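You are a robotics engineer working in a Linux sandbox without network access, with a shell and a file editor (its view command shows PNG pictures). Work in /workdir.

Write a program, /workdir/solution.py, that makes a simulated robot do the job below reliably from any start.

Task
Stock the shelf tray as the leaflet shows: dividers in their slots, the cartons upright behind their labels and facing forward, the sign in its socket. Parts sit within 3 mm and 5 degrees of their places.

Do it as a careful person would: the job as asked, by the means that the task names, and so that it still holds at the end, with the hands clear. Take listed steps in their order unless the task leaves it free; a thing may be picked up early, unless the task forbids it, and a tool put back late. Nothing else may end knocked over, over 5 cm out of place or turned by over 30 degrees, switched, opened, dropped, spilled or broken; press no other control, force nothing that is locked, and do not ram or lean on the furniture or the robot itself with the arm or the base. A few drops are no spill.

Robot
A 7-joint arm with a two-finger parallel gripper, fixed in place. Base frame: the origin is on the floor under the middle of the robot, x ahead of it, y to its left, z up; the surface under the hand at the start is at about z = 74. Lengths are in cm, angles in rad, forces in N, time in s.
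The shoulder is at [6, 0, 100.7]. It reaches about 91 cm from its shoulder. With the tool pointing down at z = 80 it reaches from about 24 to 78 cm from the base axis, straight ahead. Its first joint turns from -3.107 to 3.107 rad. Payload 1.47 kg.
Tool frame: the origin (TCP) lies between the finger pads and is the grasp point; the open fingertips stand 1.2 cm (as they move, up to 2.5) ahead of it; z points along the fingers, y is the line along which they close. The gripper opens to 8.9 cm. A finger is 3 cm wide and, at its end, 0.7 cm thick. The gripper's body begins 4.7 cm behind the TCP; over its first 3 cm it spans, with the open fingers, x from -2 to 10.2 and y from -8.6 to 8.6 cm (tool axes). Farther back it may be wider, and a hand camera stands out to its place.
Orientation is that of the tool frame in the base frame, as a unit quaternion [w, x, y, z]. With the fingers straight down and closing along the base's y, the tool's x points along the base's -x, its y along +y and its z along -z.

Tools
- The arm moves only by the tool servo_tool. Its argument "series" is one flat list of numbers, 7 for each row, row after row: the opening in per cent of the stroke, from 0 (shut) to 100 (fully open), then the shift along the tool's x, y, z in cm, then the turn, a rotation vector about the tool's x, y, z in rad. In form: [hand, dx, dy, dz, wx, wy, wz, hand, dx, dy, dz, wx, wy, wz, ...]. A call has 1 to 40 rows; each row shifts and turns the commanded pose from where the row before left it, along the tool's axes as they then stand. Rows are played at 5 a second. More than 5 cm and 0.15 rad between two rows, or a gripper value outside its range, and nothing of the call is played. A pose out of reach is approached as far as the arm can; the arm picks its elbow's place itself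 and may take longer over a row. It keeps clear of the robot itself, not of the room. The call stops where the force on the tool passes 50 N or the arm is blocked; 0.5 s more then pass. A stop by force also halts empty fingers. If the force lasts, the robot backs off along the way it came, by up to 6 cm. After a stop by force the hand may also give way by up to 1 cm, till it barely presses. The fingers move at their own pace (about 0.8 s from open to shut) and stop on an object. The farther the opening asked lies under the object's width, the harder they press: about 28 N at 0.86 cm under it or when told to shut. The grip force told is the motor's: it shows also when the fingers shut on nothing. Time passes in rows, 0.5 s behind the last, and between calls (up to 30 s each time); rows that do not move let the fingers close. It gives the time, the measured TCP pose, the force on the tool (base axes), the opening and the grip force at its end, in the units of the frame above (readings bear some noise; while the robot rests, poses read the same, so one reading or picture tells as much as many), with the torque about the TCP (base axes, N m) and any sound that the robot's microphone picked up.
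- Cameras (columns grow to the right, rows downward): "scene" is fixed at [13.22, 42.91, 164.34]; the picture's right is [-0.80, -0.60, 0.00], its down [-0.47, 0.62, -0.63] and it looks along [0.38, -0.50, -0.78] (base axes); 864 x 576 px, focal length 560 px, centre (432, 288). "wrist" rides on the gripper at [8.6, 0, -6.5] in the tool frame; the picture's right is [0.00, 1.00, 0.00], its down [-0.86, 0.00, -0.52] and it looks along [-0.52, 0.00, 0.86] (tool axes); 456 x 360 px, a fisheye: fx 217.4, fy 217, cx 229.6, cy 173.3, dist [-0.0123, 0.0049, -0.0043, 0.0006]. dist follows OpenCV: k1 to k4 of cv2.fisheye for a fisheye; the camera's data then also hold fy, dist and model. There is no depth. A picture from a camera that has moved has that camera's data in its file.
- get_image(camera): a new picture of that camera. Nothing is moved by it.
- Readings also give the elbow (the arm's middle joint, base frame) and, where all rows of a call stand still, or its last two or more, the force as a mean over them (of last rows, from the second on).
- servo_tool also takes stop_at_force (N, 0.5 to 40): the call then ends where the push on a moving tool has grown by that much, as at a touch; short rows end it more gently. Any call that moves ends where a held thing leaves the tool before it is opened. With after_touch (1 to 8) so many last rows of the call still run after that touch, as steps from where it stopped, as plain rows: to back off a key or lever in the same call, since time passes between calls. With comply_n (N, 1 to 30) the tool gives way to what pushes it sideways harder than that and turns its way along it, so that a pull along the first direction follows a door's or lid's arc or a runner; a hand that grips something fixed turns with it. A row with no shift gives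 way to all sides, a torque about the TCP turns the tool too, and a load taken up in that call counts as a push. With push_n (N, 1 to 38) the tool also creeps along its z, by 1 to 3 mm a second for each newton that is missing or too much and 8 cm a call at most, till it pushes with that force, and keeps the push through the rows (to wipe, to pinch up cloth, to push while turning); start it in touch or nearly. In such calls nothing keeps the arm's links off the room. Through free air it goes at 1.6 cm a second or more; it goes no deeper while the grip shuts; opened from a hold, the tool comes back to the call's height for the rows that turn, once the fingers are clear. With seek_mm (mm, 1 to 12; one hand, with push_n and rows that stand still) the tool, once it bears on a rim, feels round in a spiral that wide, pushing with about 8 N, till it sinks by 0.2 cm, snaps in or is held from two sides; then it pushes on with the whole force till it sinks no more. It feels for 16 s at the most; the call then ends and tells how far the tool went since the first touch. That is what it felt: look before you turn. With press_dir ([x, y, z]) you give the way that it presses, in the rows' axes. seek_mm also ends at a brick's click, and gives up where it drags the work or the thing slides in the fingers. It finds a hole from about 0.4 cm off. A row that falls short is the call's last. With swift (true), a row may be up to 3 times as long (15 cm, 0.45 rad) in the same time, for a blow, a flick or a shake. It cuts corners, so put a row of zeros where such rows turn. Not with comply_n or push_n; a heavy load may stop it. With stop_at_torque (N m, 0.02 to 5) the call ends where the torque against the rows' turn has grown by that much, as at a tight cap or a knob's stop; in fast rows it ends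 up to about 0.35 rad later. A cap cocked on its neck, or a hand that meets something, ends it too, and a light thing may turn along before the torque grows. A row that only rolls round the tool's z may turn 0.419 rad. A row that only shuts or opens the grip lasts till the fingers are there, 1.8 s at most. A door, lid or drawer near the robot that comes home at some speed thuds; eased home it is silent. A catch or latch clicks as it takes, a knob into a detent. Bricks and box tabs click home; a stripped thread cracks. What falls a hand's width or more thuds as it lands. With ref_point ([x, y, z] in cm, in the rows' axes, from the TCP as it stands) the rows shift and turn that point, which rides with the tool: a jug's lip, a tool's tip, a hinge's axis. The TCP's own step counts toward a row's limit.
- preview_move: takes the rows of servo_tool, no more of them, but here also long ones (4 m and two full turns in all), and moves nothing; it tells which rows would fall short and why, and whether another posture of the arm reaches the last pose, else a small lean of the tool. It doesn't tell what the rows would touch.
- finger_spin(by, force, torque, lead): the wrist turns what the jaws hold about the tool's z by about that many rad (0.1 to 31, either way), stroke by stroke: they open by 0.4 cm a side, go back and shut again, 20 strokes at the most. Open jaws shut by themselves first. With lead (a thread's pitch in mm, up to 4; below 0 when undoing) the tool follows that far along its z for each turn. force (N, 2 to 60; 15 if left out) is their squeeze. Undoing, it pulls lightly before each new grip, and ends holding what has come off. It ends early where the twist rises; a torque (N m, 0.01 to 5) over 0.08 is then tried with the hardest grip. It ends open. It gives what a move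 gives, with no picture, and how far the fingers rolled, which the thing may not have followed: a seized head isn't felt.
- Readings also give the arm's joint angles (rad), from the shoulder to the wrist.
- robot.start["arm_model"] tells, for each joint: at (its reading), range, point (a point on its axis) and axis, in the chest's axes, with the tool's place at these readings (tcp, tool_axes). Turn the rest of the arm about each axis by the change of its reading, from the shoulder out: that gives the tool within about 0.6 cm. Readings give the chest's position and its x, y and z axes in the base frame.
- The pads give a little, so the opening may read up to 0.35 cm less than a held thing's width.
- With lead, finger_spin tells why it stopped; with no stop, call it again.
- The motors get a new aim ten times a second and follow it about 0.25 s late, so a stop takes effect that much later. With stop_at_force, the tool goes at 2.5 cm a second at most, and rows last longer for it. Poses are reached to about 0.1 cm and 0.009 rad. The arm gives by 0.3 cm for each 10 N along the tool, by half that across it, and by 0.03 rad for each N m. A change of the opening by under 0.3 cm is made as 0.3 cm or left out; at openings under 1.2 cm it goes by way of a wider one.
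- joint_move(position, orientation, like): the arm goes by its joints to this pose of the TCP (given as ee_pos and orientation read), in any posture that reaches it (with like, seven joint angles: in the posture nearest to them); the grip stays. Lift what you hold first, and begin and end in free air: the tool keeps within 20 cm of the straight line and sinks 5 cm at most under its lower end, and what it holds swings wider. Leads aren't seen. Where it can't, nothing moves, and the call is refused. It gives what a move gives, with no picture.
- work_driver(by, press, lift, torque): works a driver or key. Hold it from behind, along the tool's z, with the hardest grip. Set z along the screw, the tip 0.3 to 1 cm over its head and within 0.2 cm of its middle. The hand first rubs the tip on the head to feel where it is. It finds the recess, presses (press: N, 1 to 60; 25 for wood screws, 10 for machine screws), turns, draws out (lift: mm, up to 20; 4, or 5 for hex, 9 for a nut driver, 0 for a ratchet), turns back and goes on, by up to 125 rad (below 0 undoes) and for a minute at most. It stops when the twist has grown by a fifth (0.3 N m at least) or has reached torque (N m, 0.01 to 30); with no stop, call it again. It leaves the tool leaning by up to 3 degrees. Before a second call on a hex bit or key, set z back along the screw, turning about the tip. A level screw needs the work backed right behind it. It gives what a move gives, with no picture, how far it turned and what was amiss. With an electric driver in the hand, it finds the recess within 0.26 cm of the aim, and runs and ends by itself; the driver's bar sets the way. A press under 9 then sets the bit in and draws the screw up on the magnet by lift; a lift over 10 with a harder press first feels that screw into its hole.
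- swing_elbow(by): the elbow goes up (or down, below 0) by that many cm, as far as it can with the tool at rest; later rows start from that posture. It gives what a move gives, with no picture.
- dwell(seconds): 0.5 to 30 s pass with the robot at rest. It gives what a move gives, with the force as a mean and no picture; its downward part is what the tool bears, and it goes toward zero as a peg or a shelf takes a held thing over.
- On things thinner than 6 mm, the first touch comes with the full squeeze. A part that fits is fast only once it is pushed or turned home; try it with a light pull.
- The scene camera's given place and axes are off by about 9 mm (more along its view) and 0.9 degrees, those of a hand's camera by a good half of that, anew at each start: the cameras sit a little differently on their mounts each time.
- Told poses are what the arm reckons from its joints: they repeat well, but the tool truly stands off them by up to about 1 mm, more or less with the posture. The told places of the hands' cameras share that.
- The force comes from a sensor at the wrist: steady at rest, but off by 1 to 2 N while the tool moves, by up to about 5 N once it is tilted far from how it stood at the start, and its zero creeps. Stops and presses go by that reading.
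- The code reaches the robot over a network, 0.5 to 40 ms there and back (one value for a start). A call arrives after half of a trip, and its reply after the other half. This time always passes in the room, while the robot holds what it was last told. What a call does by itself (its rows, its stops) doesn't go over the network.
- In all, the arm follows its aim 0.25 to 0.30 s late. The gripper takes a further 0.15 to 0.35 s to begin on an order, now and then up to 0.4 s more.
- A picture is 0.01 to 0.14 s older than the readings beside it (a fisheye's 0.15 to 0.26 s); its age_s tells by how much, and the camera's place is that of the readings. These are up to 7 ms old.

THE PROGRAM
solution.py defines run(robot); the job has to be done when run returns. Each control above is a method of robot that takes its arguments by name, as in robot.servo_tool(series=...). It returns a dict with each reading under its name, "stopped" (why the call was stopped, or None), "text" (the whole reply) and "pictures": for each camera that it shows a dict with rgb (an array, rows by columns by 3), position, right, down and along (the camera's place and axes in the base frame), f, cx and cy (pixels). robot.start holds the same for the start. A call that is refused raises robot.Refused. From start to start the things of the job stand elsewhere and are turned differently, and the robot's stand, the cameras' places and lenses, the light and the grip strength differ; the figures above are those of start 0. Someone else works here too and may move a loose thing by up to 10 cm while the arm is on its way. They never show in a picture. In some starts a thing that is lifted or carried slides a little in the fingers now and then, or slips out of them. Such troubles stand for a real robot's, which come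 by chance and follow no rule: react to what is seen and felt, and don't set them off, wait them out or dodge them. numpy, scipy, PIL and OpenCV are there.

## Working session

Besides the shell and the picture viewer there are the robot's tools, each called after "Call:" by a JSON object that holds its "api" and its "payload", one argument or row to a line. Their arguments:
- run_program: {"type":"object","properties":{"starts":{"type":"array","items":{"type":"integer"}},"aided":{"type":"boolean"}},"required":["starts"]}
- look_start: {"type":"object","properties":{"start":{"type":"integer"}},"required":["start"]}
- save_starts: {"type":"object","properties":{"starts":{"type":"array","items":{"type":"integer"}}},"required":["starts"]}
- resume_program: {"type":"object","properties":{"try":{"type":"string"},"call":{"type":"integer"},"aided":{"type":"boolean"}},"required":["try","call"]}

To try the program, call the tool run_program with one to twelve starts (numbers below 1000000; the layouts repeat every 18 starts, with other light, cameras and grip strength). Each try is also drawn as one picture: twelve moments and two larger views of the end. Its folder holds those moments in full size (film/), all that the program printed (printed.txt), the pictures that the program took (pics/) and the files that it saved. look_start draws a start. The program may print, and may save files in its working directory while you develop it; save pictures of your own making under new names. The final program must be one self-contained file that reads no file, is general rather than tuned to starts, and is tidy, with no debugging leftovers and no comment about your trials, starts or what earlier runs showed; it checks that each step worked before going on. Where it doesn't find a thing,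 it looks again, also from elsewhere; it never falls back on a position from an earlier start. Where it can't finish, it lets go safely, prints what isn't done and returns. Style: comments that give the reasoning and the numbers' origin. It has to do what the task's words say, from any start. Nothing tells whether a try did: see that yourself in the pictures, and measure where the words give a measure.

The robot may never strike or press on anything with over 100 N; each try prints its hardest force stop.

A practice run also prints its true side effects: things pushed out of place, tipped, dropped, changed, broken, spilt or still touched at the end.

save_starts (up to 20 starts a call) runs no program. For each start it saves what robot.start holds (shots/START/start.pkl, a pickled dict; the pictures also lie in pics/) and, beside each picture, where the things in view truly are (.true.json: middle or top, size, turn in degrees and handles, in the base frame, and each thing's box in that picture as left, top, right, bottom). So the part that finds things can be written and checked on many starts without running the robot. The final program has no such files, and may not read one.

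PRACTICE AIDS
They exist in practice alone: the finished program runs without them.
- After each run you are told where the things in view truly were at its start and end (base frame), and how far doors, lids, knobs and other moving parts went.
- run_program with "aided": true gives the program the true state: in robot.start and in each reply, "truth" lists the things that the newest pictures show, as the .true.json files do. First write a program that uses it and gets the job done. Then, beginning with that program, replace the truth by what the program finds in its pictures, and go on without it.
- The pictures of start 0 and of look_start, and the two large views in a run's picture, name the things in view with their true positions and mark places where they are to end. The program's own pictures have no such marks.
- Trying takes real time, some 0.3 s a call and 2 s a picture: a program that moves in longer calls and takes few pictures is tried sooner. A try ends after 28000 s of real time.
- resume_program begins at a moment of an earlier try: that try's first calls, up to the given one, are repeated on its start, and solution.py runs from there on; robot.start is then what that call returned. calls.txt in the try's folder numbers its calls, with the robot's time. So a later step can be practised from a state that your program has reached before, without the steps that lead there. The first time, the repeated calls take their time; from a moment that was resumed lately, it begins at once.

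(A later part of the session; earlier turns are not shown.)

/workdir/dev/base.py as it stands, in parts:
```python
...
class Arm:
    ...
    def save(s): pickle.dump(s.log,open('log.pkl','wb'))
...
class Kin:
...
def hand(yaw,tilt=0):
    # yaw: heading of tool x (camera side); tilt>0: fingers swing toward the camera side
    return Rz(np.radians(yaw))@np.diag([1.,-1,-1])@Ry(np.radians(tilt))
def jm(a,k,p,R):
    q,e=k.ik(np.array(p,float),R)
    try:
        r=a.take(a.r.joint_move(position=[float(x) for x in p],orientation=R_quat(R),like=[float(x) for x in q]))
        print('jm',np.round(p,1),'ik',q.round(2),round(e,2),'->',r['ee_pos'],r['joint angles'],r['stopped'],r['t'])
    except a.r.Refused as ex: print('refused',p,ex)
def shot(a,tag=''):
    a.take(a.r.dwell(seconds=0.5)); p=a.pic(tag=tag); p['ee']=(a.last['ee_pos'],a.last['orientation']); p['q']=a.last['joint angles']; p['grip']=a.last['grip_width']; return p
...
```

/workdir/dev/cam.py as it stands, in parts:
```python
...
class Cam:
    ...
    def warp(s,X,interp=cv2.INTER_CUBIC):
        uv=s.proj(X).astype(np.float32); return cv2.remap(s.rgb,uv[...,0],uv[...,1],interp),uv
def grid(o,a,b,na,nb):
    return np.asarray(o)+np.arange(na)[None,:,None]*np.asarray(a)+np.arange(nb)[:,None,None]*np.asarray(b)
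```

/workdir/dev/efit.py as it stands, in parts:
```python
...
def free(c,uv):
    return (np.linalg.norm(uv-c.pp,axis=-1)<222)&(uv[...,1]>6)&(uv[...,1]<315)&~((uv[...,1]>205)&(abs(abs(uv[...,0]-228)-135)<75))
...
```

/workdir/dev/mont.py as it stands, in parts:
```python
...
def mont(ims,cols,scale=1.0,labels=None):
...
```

View /workdir/pics/a.png

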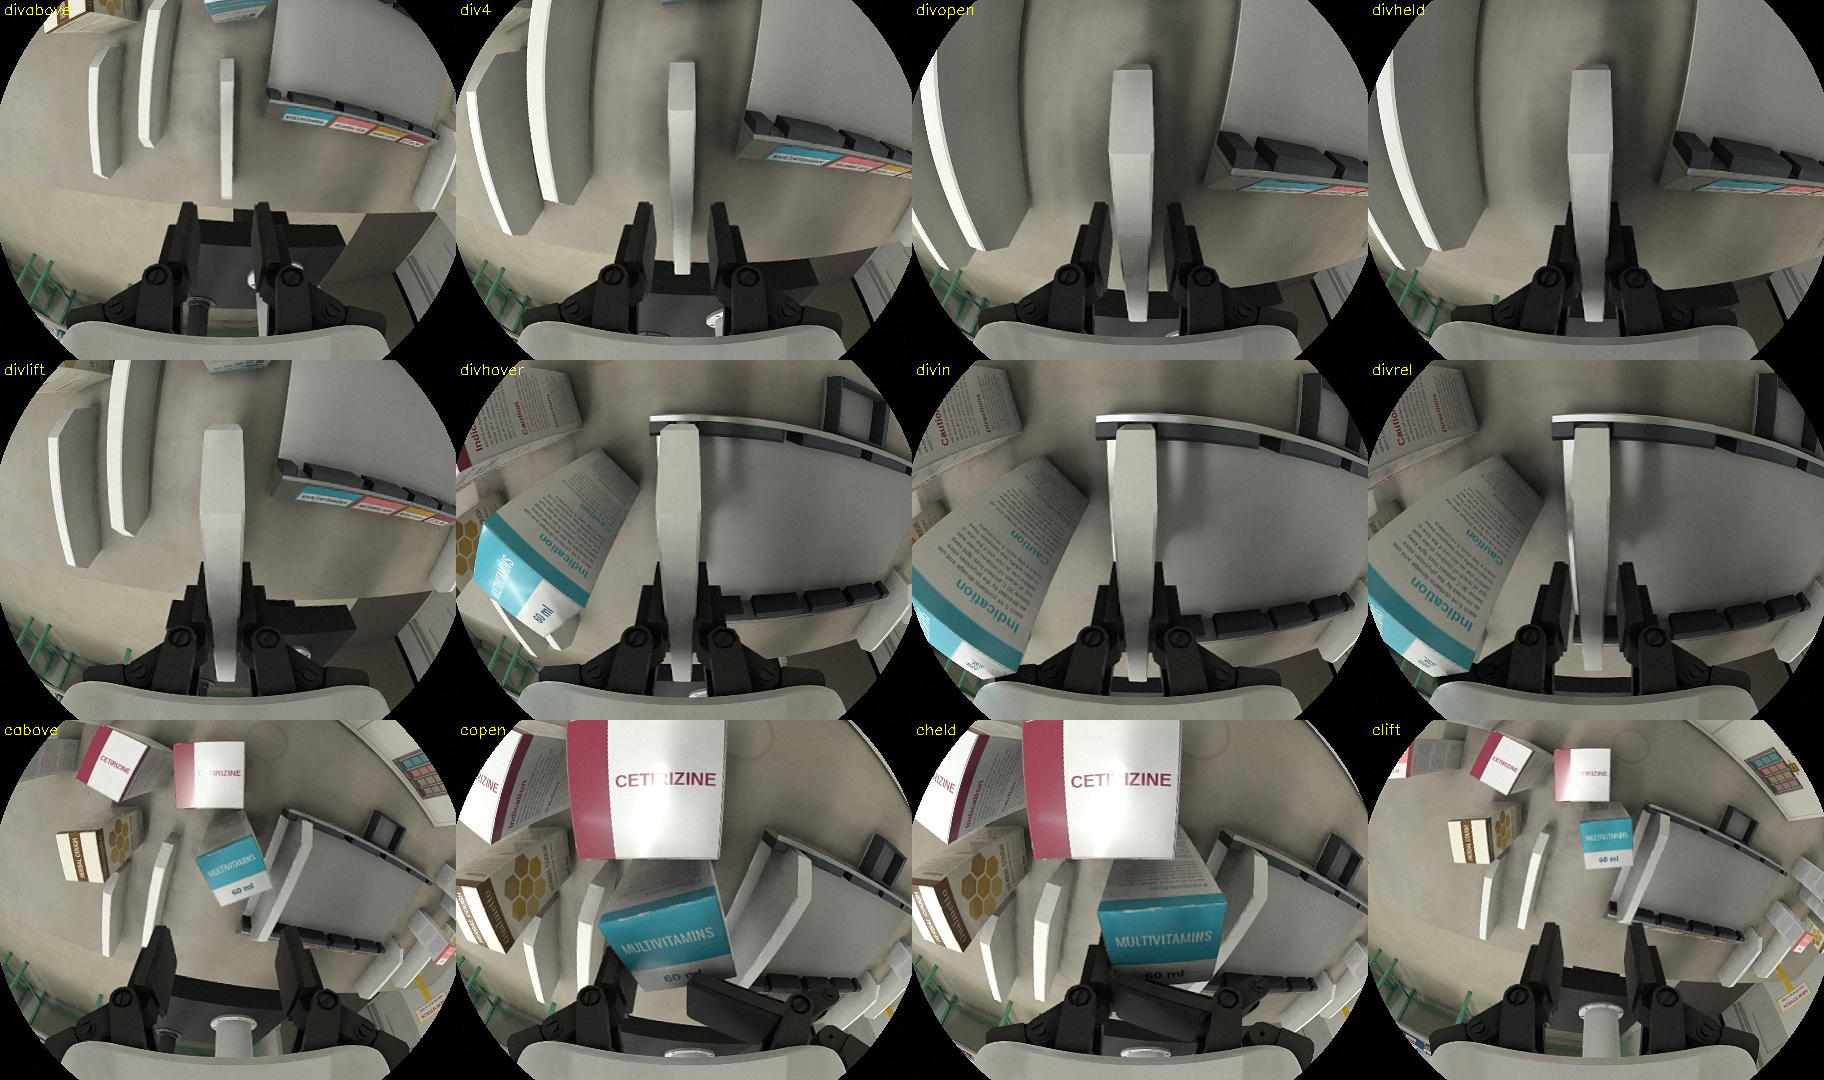

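View /workdir/pics/b.png

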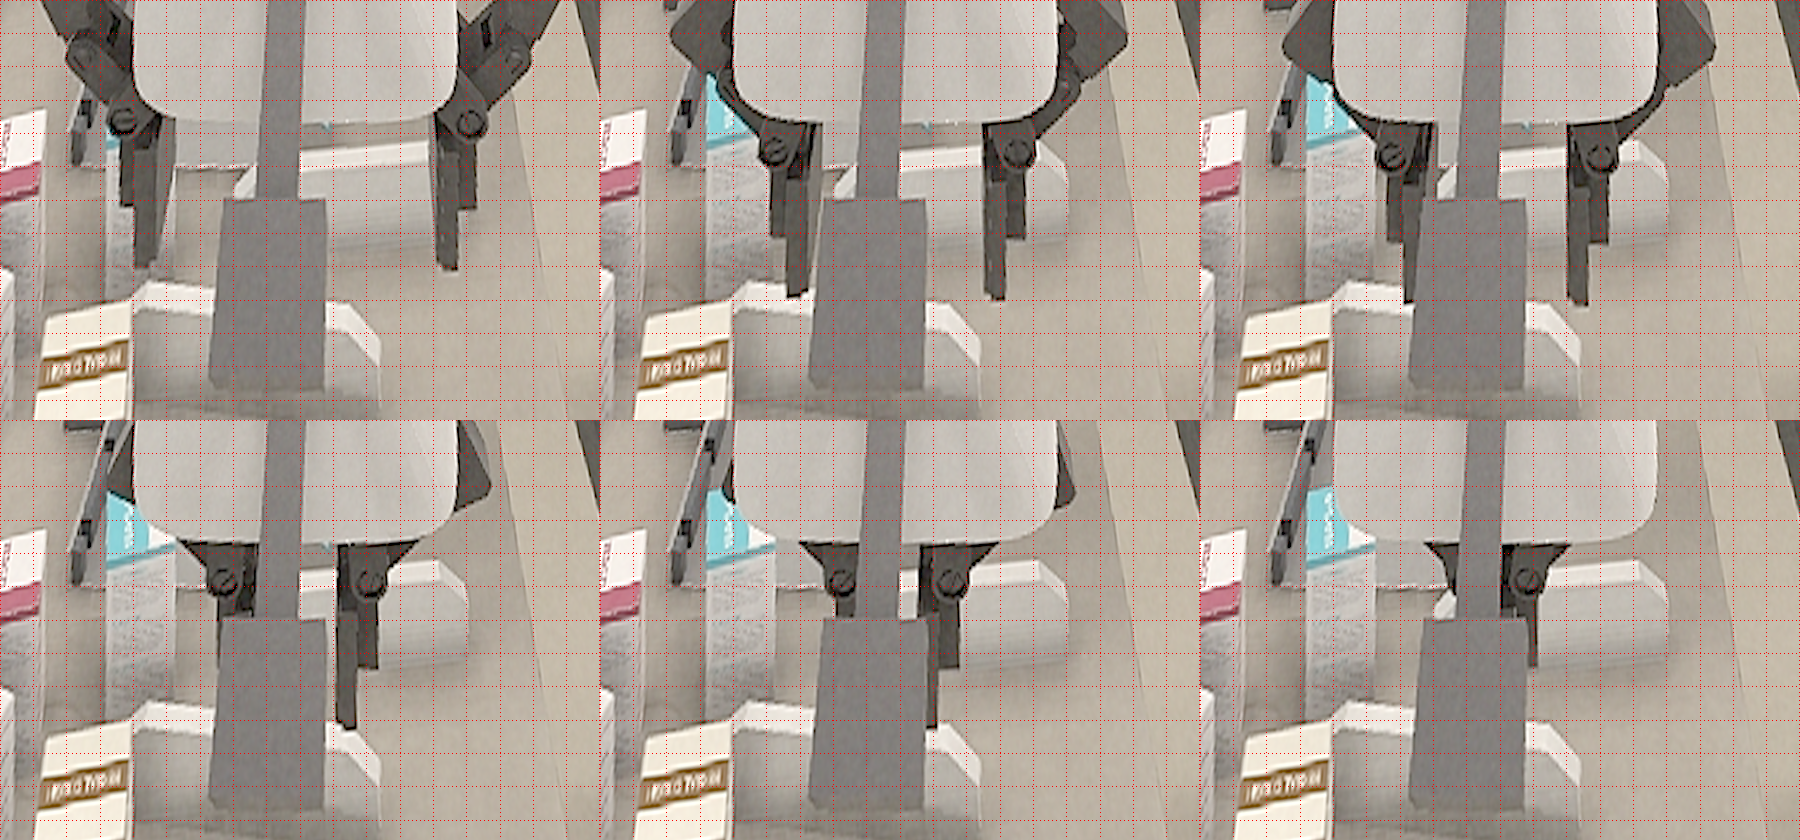

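```bash
cd /workdir
cat dev/base.py > solution.py; cat >> solution.py <<'E'
def run(robot):
    a=Arm(robot); k=Kin(robot.start)
    for r,t,azs in ((56,35,(-45,-22,0,22,45)),(36,25,(50,25,0,-25,-50))):
        for az in azs:
            jm(a,k,[6+r*np.cos(np.radians(az)),r*np.sin(np.radians(az)),103],hand(az,t)); shot(a,'survey')
    a.save()
E
```

```text
(no output)
```

Call:
{"api": "run_program", "payload": {
  "starts": [0,1,2,3],
  "aided": true
}}

```text
start 0: the program ran to its end; ended at 26 s after 30 calls; force stops 0; side effects: none; picture: runs/006_start0/film.png
truly, at the start (base frame, cm): shelf divider middle [40.4, 10.6, 77.0], turned -101.0 degrees; shelf divider middle [45.4, 17.0, 77.0], turned -94.0 degrees; shelf divider middle [42.7, 24.5, 77.0], turned -83.0 degrees; shelf divider middle [39.9, -32.7, 77.0], turned -89.0 degrees; shelf divider middle [43.5, -36.1, 77.0], turned -91.0 degrees; multivitamin carton middle [68.1, -32.7, 79.5], turned 103.0 degrees; multivitamin carton middle [57.5, 11.7, 79.5], turned -87.0 degrees; multivitamin carton middle [66.6, 28.5, 79.5], turned -169.0 degrees; ascorbic acid carton middle [56.6, 35.4, 79.7], turned -47.0 degrees; ascorbic acid carton middle [68.0, -42.2, 79.7], turned -25.0 degrees; ascorbic acid carton middle [57.6, -30.6, 79.7], turned -106.0 degrees; cough syrup carton middle [56.3, 22.6, 79.3], turned 5.0 degrees; cough syrup carton middle [64.6, -49.6, 79.3], turned -95.0 degrees; cough syrup carton middle [52.1, -49.1, 79.3], turned 164.0 degrees; allergy syrup carton middle [73.4, 22.4, 79.3], turned -89.0 degrees; allergy syrup carton middle [50.9, -41.0, 79.3], turned -170.0 degrees
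truly, at the end (base frame, cm): shelf divider middle [40.4, 10.6, 77.0], turned -101.0 degrees; shelf divider middle [45.4, 17.0, 77.0], turned -94.0 degrees; shelf divider middle [42.7, 24.5, 77.0], turned -83.0 degrees; shelf divider middle [39.9, -32.7, 77.0], turned -89.0 degrees; shelf divider middle [43.5, -36.1, 77.0], turned -91.0 degrees; multivitamin carton middle [68.1, -32.7, 79.5], turned 103.0 degrees; multivitamin carton middle [57.5, 11.7, 79.5], turned -87.0 degrees; multivitamin carton middle [66.6, 28.5, 79.5], turned -169.0 degrees; ascorbic acid carton middle [56.6, 35.4, 79.7], turned -47.0 degrees; ascorbic acid carton middle [68.0, -42.2, 79.7], turned -25.0 degrees; ascorbic acid carton middle [57.6, -30.6, 79.7], turned -106.0 degrees; cough syrup carton middle [56.3, 22.6, 79.3], turned 5.0 degrees; cough syrup carton middle [64.6, -49.6, 79.3], turned -95.0 degrees; cough syrup carton middle [52.1, -49.1, 79.3], turned 164.0 degrees; allergy syrup carton middle [73.4, 22.4, 79.3], turned -89.0 degrees; allergy syrup carton middle [50.9, -41.0, 79.3], turned -170.0 degrees
jm [ 45.6 -39.6 103. ] ik [-0.79 -0.09 -0.    2.22  0.    0.4  -0.  ] 0.0 -> [45.61, -39.59, 103.0] [-0.703, -0.096, -0.082, 2.224, -0.026, 0.401, 0.024] None 3.2
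jm [ 57.9 -21.  103. ] ik [-0.38 -0.09 -0.    2.22  0.    0.4  -0.  ] 0.0 -> [57.86, -20.99, 102.98] [-0.48, -0.096, 0.094, 2.224, 0.019, 0.403, -0.014] None 6.2
jm [ 62.   0. 103.] ik [-0.   -0.09 -0.    2.22  0.    0.4  -0.  ] 0.0 -> [61.91, 0.0, 102.97] [-0.01, -0.098, 0.01, 2.224, -0.003, 0.407, 0.007] None 8.5
jm [ 57.9  21.  103. ] ik [ 0.38 -0.09 -0.    2.22  0.    0.4  -0.  ] 0.0 -> [57.94, 20.82, 103.04] [0.393, -0.096, -0.01, 2.222, 0.01, 0.408, -0.012] None 11.5
jm [ 45.6  39.6 103. ] ik [ 0.78 -0.09 -0.    2.22  0.    0.4  -0.  ] 0.0 -> [45.6, 39.44, 103.0] [0.764, -0.098, 0.017, 2.224, 0.012, 0.407, -0.014] None 13.7
jm [ 29.1  27.6 103. ] ik [ 0.87 -0.76 -0.    2.65  0.    0.81 -0.  ] 0.0 -> [29.13, 27.55, 103.03] [0.846, -0.759, 0.023, 2.651, 0.021, 0.812, -0.019] None 16.9
jm [ 38.6  15.2 103. ] ik [ 0.44 -0.75 -0.    2.65  0.    0.81 -0.  ] 0.0 -> [38.64, 15.21, 103.01] [0.429, -0.756, 0.005, 2.649, 0.009, 0.81, -0.009] None 19.3
jm [ 42.   0. 103.] ik [-0.   -0.75 -0.    2.65  0.    0.81 -0.  ] 0.0 -> [42.03, -0.05, 103.02] [-0.002, -0.752, 0.0, 2.646, 0.003, 0.815, -0.005] None 21.6
jm [ 38.6 -15.2 103. ] ik [-0.44 -0.75 -0.    2.65  0.    0.81 -0.  ] 0.0 -> [38.62, -15.27, 103.01] [-0.429, -0.754, -0.009, 2.646, -0.003, 0.813, 0.0] None 23.8
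refused [np.float64(29.14035394871542), np.float64(-27.577599952283208), 103] it found no way there; nothing moved

start 1: the program ran to its end; ended at 26 s after 30 calls; force stops 0; side effects: none; picture: runs/006_start1/film.png
truly, at the start (base frame, cm): shelf divider middle [35.6, 31.9, 77.0], turned -82.0 degrees; shelf divider middle [38.5, 36.1, 77.0], turned -91.0 degrees; shelf divider middle [37.1, 43.5, 77.0], turned -102.0 degrees; shelf divider middle [36.9, -9.9, 77.0], turned -99.0 degrees; shelf divider middle [35.5, -17.5, 77.0], turned -79.0 degrees; multivitamin carton middle [60.4, -12.4, 79.5], turned 47.0 degrees; multivitamin carton middle [51.0, 29.3, 79.5], turned -81.0 degrees; multivitamin carton middle [72.0, 43.4, 79.5], turned -95.0 degrees; ascorbic acid carton middle [53.2, 50.2, 79.7], turned -59.0 degrees; ascorbic acid carton middle [60.5, -22.4, 79.7], turned 9.0 degrees; ascorbic acid carton middle [51.4, -11.5, 79.7], turned -102.0 degrees; cough syrup carton middle [51.7, 40.4, 79.3], turned 17.0 degrees; cough syrup carton middle [69.6, -25.8, 79.3], turned -82.0 degrees; cough syrup carton middle [60.4, -34.1, 79.3], turned -162.0 degrees; allergy syrup carton middle [67.0, 36.0, 79.3], turned -116.0 degrees; allergy syrup carton middle [51.8, -23.6, 79.3], turned 7.0 degrees
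truly, at the end (base frame, cm): shelf divider middle [35.6, 31.9, 77.0], turned -82.0 degrees; shelf divider middle [38.5, 36.1, 77.0], turned -91.0 degrees; shelf divider middle [37.1, 43.5, 77.0], turned -102.0 degrees; shelf divider middle [36.9, -9.9, 77.0], turned -99.0 degrees; shelf divider middle [35.5, -17.5, 77.0], turned -79.0 degrees; multivitamin carton middle [60.4, -12.4, 79.5], turned 47.0 degrees; multivitamin carton middle [51.0, 29.3, 79.5], turned -81.0 degrees; multivitamin carton middle [72.0, 43.4, 79.5], turned -95.0 degrees; ascorbic acid carton middle [53.2, 50.2, 79.7], turned -59.0 degrees; ascorbic acid carton middle [60.5, -22.4, 79.7], turned 9.0 degrees; ascorbic acid carton middle [51.4, -11.5, 79.7], turned -102.0 degrees; cough syrup carton middle [51.7, 40.4, 79.3], turned 17.0 degrees; cough syrup carton middle [69.6, -25.8, 79.3], turned -82.0 degrees; cough syrup carton middle [60.4, -34.1, 79.3], turned -162.0 degrees; allergy syrup carton middle [67.0, 36.0, 79.3], turned -116.0 degrees; allergy syrup carton middle [51.8, -23.6, 79.3], turned 7.0 degrees
jm [ 45.6 -39.6 103. ] ik [-0.79 -0.1   0.    2.22 -0.    0.4   0.  ] 0.0 -> [45.52, -39.67, 103.0] [-0.689, -0.096, -0.096, 2.222, -0.026, 0.403, 0.021] None 3.2
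jm [ 57.9 -21.  103. ] ik [-0.38 -0.1   0.    2.22 -0.    0.4   0.  ] 0.0 -> [57.86, -21.12, 102.98] [-0.468, -0.096, 0.08, 2.222, 0.016, 0.403, -0.01] None 6.2
jm [ 62.   0. 103.] ik [-0.   -0.1   0.    2.22 -0.    0.4   0.  ] 0.0 -> [61.92, -0.06, 102.97] [-0.002, -0.096, 0.0, 2.224, -0.003, 0.405, 0.0] None 8.5
jm [ 57.9  21.  103. ] ik [ 0.38 -0.1   0.    2.22 -0.    0.4   0.  ] 0.0 -> [57.9, 20.9, 102.97] [0.389, -0.096, -0.007, 2.222, -0.002, 0.407, 0.003] None 11.5
jm [ 45.6  39.6 103. ] ik [ 0.79 -0.1   0.    2.22 -0.    0.4   0.  ] 0.0 -> [45.56, 39.55, 103.05] [0.744, -0.098, 0.042, 2.224, 0.014, 0.403, -0.012] None 13.8
jm [ 29.1  27.6 103. ] ik [ 0.87 -0.76  0.    2.65 -0.    0.81  0.  ] 0.0 -> [29.2, 27.62, 103.0] [0.859, -0.752, 0.01, 2.646, 0.014, 0.812, -0.016] None 17.1
jm [ 38.6  15.2 103. ] ik [ 0.44 -0.76  0.    2.65 -0.    0.81  0.  ] 0.0 -> [38.67, 15.23, 102.99] [0.433, -0.75, 0.002, 2.644, 0.005, 0.815, -0.005] None 19.4
jm [ 42.   0. 103.] ik [ 0.   -0.76  0.    2.65 -0.    0.81  0.  ] 0.0 -> [42.0, -0.04, 102.97] [0.0, -0.754, 0.0, 2.648, 0.0, 0.813, 0.0] None 21.7
jm [ 38.6 -15.2 103. ] ik [-0.44 -0.76  0.    2.65 -0.    0.81  0.  ] 0.0 -> [38.67, -15.2, 103.07] [-0.422, -0.752, -0.016, 2.644, -0.007, 0.817, 0.003] None 24.0
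refused [np.float64(29.14035394871542), np.float64(-27.577599952283208), 103] it found no way there; nothing moved

start 2: the program ran to its end; ended at 26 s after 30 calls; force stops 0; side effects: none; picture: runs/006_start2/film.png
truly, at the start (base frame, cm): shelf divider middle [41.6, 27.4, 77.0], turned -90.0 degrees; shelf divider middle [48.6, 30.8, 77.0], turned -89.0 degrees; shelf divider middle [41.6, 23.1, 77.0], turned -81.0 degrees; shelf divider middle [45.8, -17.0, 77.0], turned -94.0 degrees; shelf divider middle [52.6, -22.1, 77.0], turned -96.0 degrees; multivitamin carton middle [68.1, -19.0, 79.5], turned 79.0 degrees; multivitamin carton middle [55.9, 23.9, 79.5], turned -82.0 degrees; multivitamin carton middle [76.8, 42.5, 79.5], turned -75.0 degrees; ascorbic acid carton middle [52.2, 49.1, 79.7], turned -50.0 degrees; ascorbic acid carton middle [68.9, -27.6, 79.7], turned -18.0 degrees; ascorbic acid carton middle [59.5, -16.3, 79.7], turned -101.0 degrees; cough syrup carton middle [56.9, 38.3, 79.3], turned 7.0 degrees; cough syrup carton middle [68.3, -38.8, 79.3], turned -122.0 degrees; cough syrup carton middle [54.3, -38.1, 79.3], turned -164.0 degrees; allergy syrup carton middle [69.1, 39.9, 79.3], turned -124.0 degrees; allergy syrup carton middle [54.5, -28.6, 79.3], turned -98.0 degrees
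truly, at the end (base frame, cm): shelf divider middle [41.6, 27.4, 77.0], turned -90.0 degrees; shelf divider middle [48.6, 30.8, 77.0], turned -89.0 degrees; shelf divider middle [41.6, 23.1, 77.0], turned -81.0 degrees; shelf divider middle [45.8, -17.0, 77.0], turned -94.0 degrees; shelf divider middle [52.6, -22.1, 77.0], turned -96.0 degrees; multivitamin carton middle [68.1, -19.0, 79.5], turned 79.0 degrees; multivitamin carton middle [55.9, 23.9, 79.5], turned -82.0 degrees; multivitamin carton middle [76.8, 42.5, 79.5], turned -75.0 degrees; ascorbic acid carton middle [52.2, 49.1, 79.7], turned -50.0 degrees; ascorbic acid carton middle [68.9, -27.6, 79.7], turned -18.0 degrees; ascorbic acid carton middle [59.5, -16.3, 79.7], turned -101.0 degrees; cough syrup carton middle [56.9, 38.3, 79.3], turned 7.0 degrees; cough syrup carton middle [68.3, -38.8, 79.3], turned -122.0 degrees; cough syrup carton middle [54.3, -38.1, 79.3], turned -164.0 degrees; allergy syrup carton middle [69.1, 39.9, 79.3], turned -124.0 degrees; allergy syrup carton middle [54.5, -28.6, 79.3], turned -98.0 degrees
jm [ 45.6 -39.6 103. ] ik [-0.79 -0.1   0.    2.22 -0.    0.4   0.  ] 0.0 -> [45.57, -39.65, 103.01] [-0.745, -0.094, -0.04, 2.222, -0.009, 0.405, 0.005] None 3.5
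jm [ 57.9 -21.  103. ] ik [-0.38 -0.1   0.    2.22 -0.    0.4   0.  ] 0.0 -> [57.93, -20.88, 103.02] [-0.52, -0.096, 0.136, 2.222, 0.023, 0.405, -0.014] None 5.7
jm [ 62.   0. 103.] ik [ 0.   -0.1   0.    2.22 -0.    0.4   0.  ] 0.0 -> [62.04, -0.13, 102.97] [-0.007, -0.093, 0.003, 2.22, 0.005, 0.405, -0.005] None 8.9
jm [ 57.9  21.  103. ] ik [ 0.38 -0.1   0.    2.22 -0.    0.4   0.  ] 0.0 -> [57.9, 20.97, 103.01] [0.361, -0.096, 0.023, 2.224, -0.002, 0.403, 0.005] None 11.3
jm [ 45.6  39.6 103. ] ik [ 0.79 -0.1   0.    2.22 -0.    0.4   0.  ] 0.0 -> [45.68, 39.54, 102.9] [0.735, -0.094, 0.047, 2.224, 0.014, 0.401, -0.01] None 14.3
jm [ 29.1  27.6 103. ] ik [ 0.87 -0.76 -0.    2.65  0.    0.81  0.  ] 0.0 -> [29.2, 27.49, 103.01] [0.852, -0.761, 0.014, 2.655, 0.023, 0.805, -0.021] None 16.8
jm [ 38.6  15.2 103. ] ik [ 0.44 -0.76  0.    2.65 -0.    0.81  0.  ] 0.0 -> [38.61, 15.31, 103.0] [0.431, -0.756, 0.007, 2.649, 0.003, 0.808, -0.002] None 19.9
jm [ 42.   0. 103.] ik [ 0.   -0.76  0.    2.65 -0.    0.81  0.  ] 0.0 -> [41.99, 0.02, 102.95] [0.003, -0.756, -0.007, 2.649, 0.005, 0.812, -0.007] None 22.2
jm [ 38.6 -15.2 103. ] ik [-0.44 -0.76  0.    2.65 -0.    0.81  0.  ] 0.0 -> [38.52, -15.2, 102.98] [-0.426, -0.757, -0.01, 2.649, -0.007, 0.815, 0.007] None 24.4
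refused [np.float64(29.14035394871542), np.float64(-27.577599952283208), 103] it found no way there; nothing moved

start 3: the program ran to its end; ended at 27 s after 30 calls; force stops 0; side effects: none; picture: runs/006_start3/film.png
truly, at the start (base frame, cm): shelf divider middle [41.3, 31.2, 77.0], turned -102.0 degrees; shelf divider middle [39.6, 36.6, 77.0], turned -90.0 degrees; shelf divider middle [37.4, 40.9, 77.0], turned -89.0 degrees; shelf divider middle [39.4, -11.7, 77.0], turned -97.0 degrees; shelf divider middle [38.8, -16.0, 77.0], turned -90.0 degrees; multivitamin carton middle [60.9, -10.4, 79.5], turned 95.0 degrees; multivitamin carton middle [53.7, 29.5, 79.5], turned -80.0 degrees; multivitamin carton middle [66.3, 50.4, 79.5], turned -112.0 degrees; ascorbic acid carton middle [44.9, 46.5, 79.7], turned -93.0 degrees; ascorbic acid carton middle [60.4, -26.8, 79.7], turned 177.0 degrees; ascorbic acid carton middle [53.6, -11.4, 79.7], turned 82.0 degrees; cough syrup carton middle [52.7, 41.6, 79.3], turned 1.0 degrees; cough syrup carton middle [68.8, -29.5, 79.3], turned -143.0 degrees; cough syrup carton middle [45.6, -29.1, 79.3], turned 171.0 degrees; allergy syrup carton middle [67.5, 41.7, 79.3], turned -73.0 degrees; allergy syrup carton middle [52.4, -21.3, 79.3], turned -100.0 degrees
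truly, at the end (base frame, cm): shelf divider middle [41.3, 31.2, 77.0], turned -102.0 degrees; shelf divider middle [39.6, 36.6, 77.0], turned -90.0 degrees; shelf divider middle [37.4, 40.9, 77.0], turned -89.0 degrees; shelf divider middle [39.4, -11.7, 77.0], turned -97.0 degrees; shelf divider middle [38.8, -16.0, 77.0], turned -90.0 degrees; multivitamin carton middle [60.9, -10.4, 79.5], turned 95.0 degrees; multivitamin carton middle [53.7, 29.5, 79.5], turned -80.0 degrees; multivitamin carton middle [66.3, 50.4, 79.5], turned -112.0 degrees; ascorbic acid carton middle [44.9, 46.5, 79.7], turned -93.0 degrees; ascorbic acid carton middle [60.4, -26.8, 79.7], turned 177.0 degrees; ascorbic acid carton middle [53.6, -11.4, 79.7], turned 82.0 degrees; cough syrup carton middle [52.7, 41.6, 79.3], turned 1.0 degrees; cough syrup carton middle [68.8, -29.5, 79.3], turned -143.0 degrees; cough syrup carton middle [45.6, -29.1, 79.3], turned 171.0 degrees; allergy syrup carton middle [67.5, 41.7, 79.3], turned -73.0 degrees; allergy syrup carton middle [52.4, -21.3, 79.3], turned -100.0 degrees
jm [ 45.6 -39.6 103. ] ik [-0.79 -0.1   0.    2.22 -0.    0.4   0.  ] 0.0 -> [45.57, -39.65, 102.98] [-0.831, -0.096, 0.044, 2.224, 0.003, 0.4, -0.005] None 3.5
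jm [ 57.9 -21.  103. ] ik [-0.38 -0.1   0.    2.22 -0.    0.4   0.  ] 0.0 -> [57.86, -21.16, 102.98] [-0.412, -0.094, 0.024, 2.224, 0.003, 0.4, -0.002] None 6.5
jm [ 62.   0. 103.] ik [ 0.   -0.1   0.    2.22 -0.    0.4   0.  ] 0.0 -> [61.94, -0.05, 103.02] [0.0, -0.098, -0.002, 2.225, -0.009, 0.403, 0.012] None 8.8
jm [ 57.9  21.  103. ] ik [ 0.38 -0.1   0.    2.22 -0.    0.4   0.  ] 0.0 -> [57.81, 20.92, 103.0] [0.372, -0.099, 0.012, 2.225, -0.005, 0.405, 0.007] None 11.0
jm [ 45.6  39.6 103. ] ik [ 0.79 -0.1   0.    2.22 -0.    0.4   0.  ] 0.0 -> [45.7, 39.44, 102.96] [0.733, -0.096, 0.049, 2.224, 0.016, 0.405, -0.012] None 14.1
jm [ 29.1  27.6 103. ] ik [ 0.87 -0.75  0.    2.65 -0.    0.81  0.  ] 0.0 -> [29.25, 27.45, 102.99] [0.855, -0.764, 0.012, 2.658, 0.012, 0.803, -0.01] None 16.7
jm [ 38.6  15.2 103. ] ik [ 0.44 -0.75  0.    2.65 -0.    0.81  0.  ] 0.0 -> [38.56, 15.27, 102.98] [0.433, -0.756, 0.005, 2.649, 0.002, 0.812, 0.0] None 19.8
jm [ 42.   0. 103.] ik [ 0.   -0.75  0.    2.65 -0.    0.81  0.  ] 0.0 -> [41.98, -0.04, 102.99] [0.003, -0.754, -0.007, 2.648, 0.003, 0.813, -0.005] None 22.1
jm [ 38.6 -15.2 103. ] ik [-0.44 -0.75  0.    2.65 -0.    0.81  0.  ] 0.0 -> [38.5, -15.16, 103.02] [-0.431, -0.761, -0.005, 2.651, -0.005, 0.815, 0.005] None 24.4
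refused [np.float64(29.14035394871542), np.float64(-27.577599952283208), 103] it found no way there; nothing moved
```

```bash
cd /workdir
cat > dev/t1.py <<'E'
from efit import *
np.set_printoptions(precision=2,suppress=True,linewidth=150)
pat={'multi':[('teal',.25,.6,-.8,.8),('teal',-.15,.0,-.8,.8),('white',-.9,-.75,-.8,.8)],'ascor':[('pink',.6,.85,-.8,.8),('white',-.9,-.75,-.8,.8)],'cough':[('cream',.5,.85,-.8,.8),('brown',-.25,.25,-.8,.8)],'aller':[('maroon',-.8,.8,.55,.85),('white',.3,.8,-.8,.2)],'shelf':[('div',-.7,.7,-.3,.3)]}
D={}
ims=[]
for run in ['006_start0','006_start1','006_start2','006_start3','004_start5','003_start15']:
    L=[p for p in pickle.load(open(f'runs/{run}/log.pkl','rb')) if p['cam']=='wrist']
    if '004' in run: L=L[32:]
    tb=[]
    for p in L:
        c=Cam(p); X=grid([30,-55,74],[2,0,0],[0,2,0],25,55); im,uv=c.warp(X); ok=free(c,uv); tab=np.median(im[ok],0); tb.append(tab)
        for t in p['truth']:
            R=Rot.from_euler('z',t['yaw']+90,degrees=True).as_matrix(); o=np.r_[t['centre'][:2],t['foot_top_z'][1]]
            if (c.c-o)[2]/np.linalg.norm(c.c-o)<0.8: continue
            for n,a,b,d,e in pat[t['name'][:5]]:
                hx,hy=t['size'][1]/2,t['size'][0]/2
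                X=grid([a*hx,d*hy,0],[(b-a)*hx/4,0,0],[0,(e-d)*hy/4,0],5,5)@R.T+o; im,uv=c.warp(X)
                if free(c,uv).all(): D.setdefault(n,[]).append(np.log(np.median(im.reshape(-1,3),0)/tab))
    print(run,np.mean(tb,0),np.std(np.log(np.array(tb)/np.mean(tb,1)[:,None]),0)*100,np.std(np.log(np.mean(tb,1))))
    if run=='006_start2': save('pics/a.png',mont([p['rgb'] for p in L[:9]],5,0.8))
for n,v in D.items():
    v=np.array(v); f=np.c_[v.mean(1),v[:,0]-v[:,1],v[:,1]-v[:,2]]
    print(n,len(v),*np.percentile(f,[10,50,90],axis=0).T)
E
python3 dev/t1.py
```

```text
006_start0 [138.3 129.4 112. ] [1.21 0.39 1.55] 0.08927284021096102
006_start1 [164.15 152.3  132.35] [0.94 0.22 1.11] 0.0833492539118964
006_start2 [145.6  138.4  123.35] [1.13 0.48 1.74] 0.07601240575664664
006_start3 [150.3  139.9  116.25] [1.04 0.32 1.4 ] 0.0723854267032767
004_start5 [132.97 128.94 117.56] [1.78 0.57 2.56] 0.08748737395273119
003_start15 [141.32 135.68 125.  ] [0.71 0.61 1.09] 0.03744789371520173
div 68 [0.31 0.51 0.61] [-0.06 -0.05 -0.03] [-0.11 -0.07 -0.03]
pink 30 [0.09 0.26 0.34] [0.19 0.37 0.47] [-0.14 -0.12 -0.08]
white 77 [0.27 0.5  0.59] [-0.08 -0.04 -0.  ] [-0.13 -0.1  -0.04]
cream 27 [0.41 0.5  0.57] [-0.06 -0.04 -0.02] [-0.09 -0.02  0.04]
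brown 26 [-0.48 -0.05  0.21] [0.   0.08 0.17] [0.03 0.09 0.22]
maroon 22 [-0.45 -0.34 -0.04] [0.17 0.67 0.81] [-0.37 -0.3  -0.08]
teal 48 [0.04 0.14 0.42] [-0.83 -0.73 -0.31] [-0.2  -0.18 -0.13]
```

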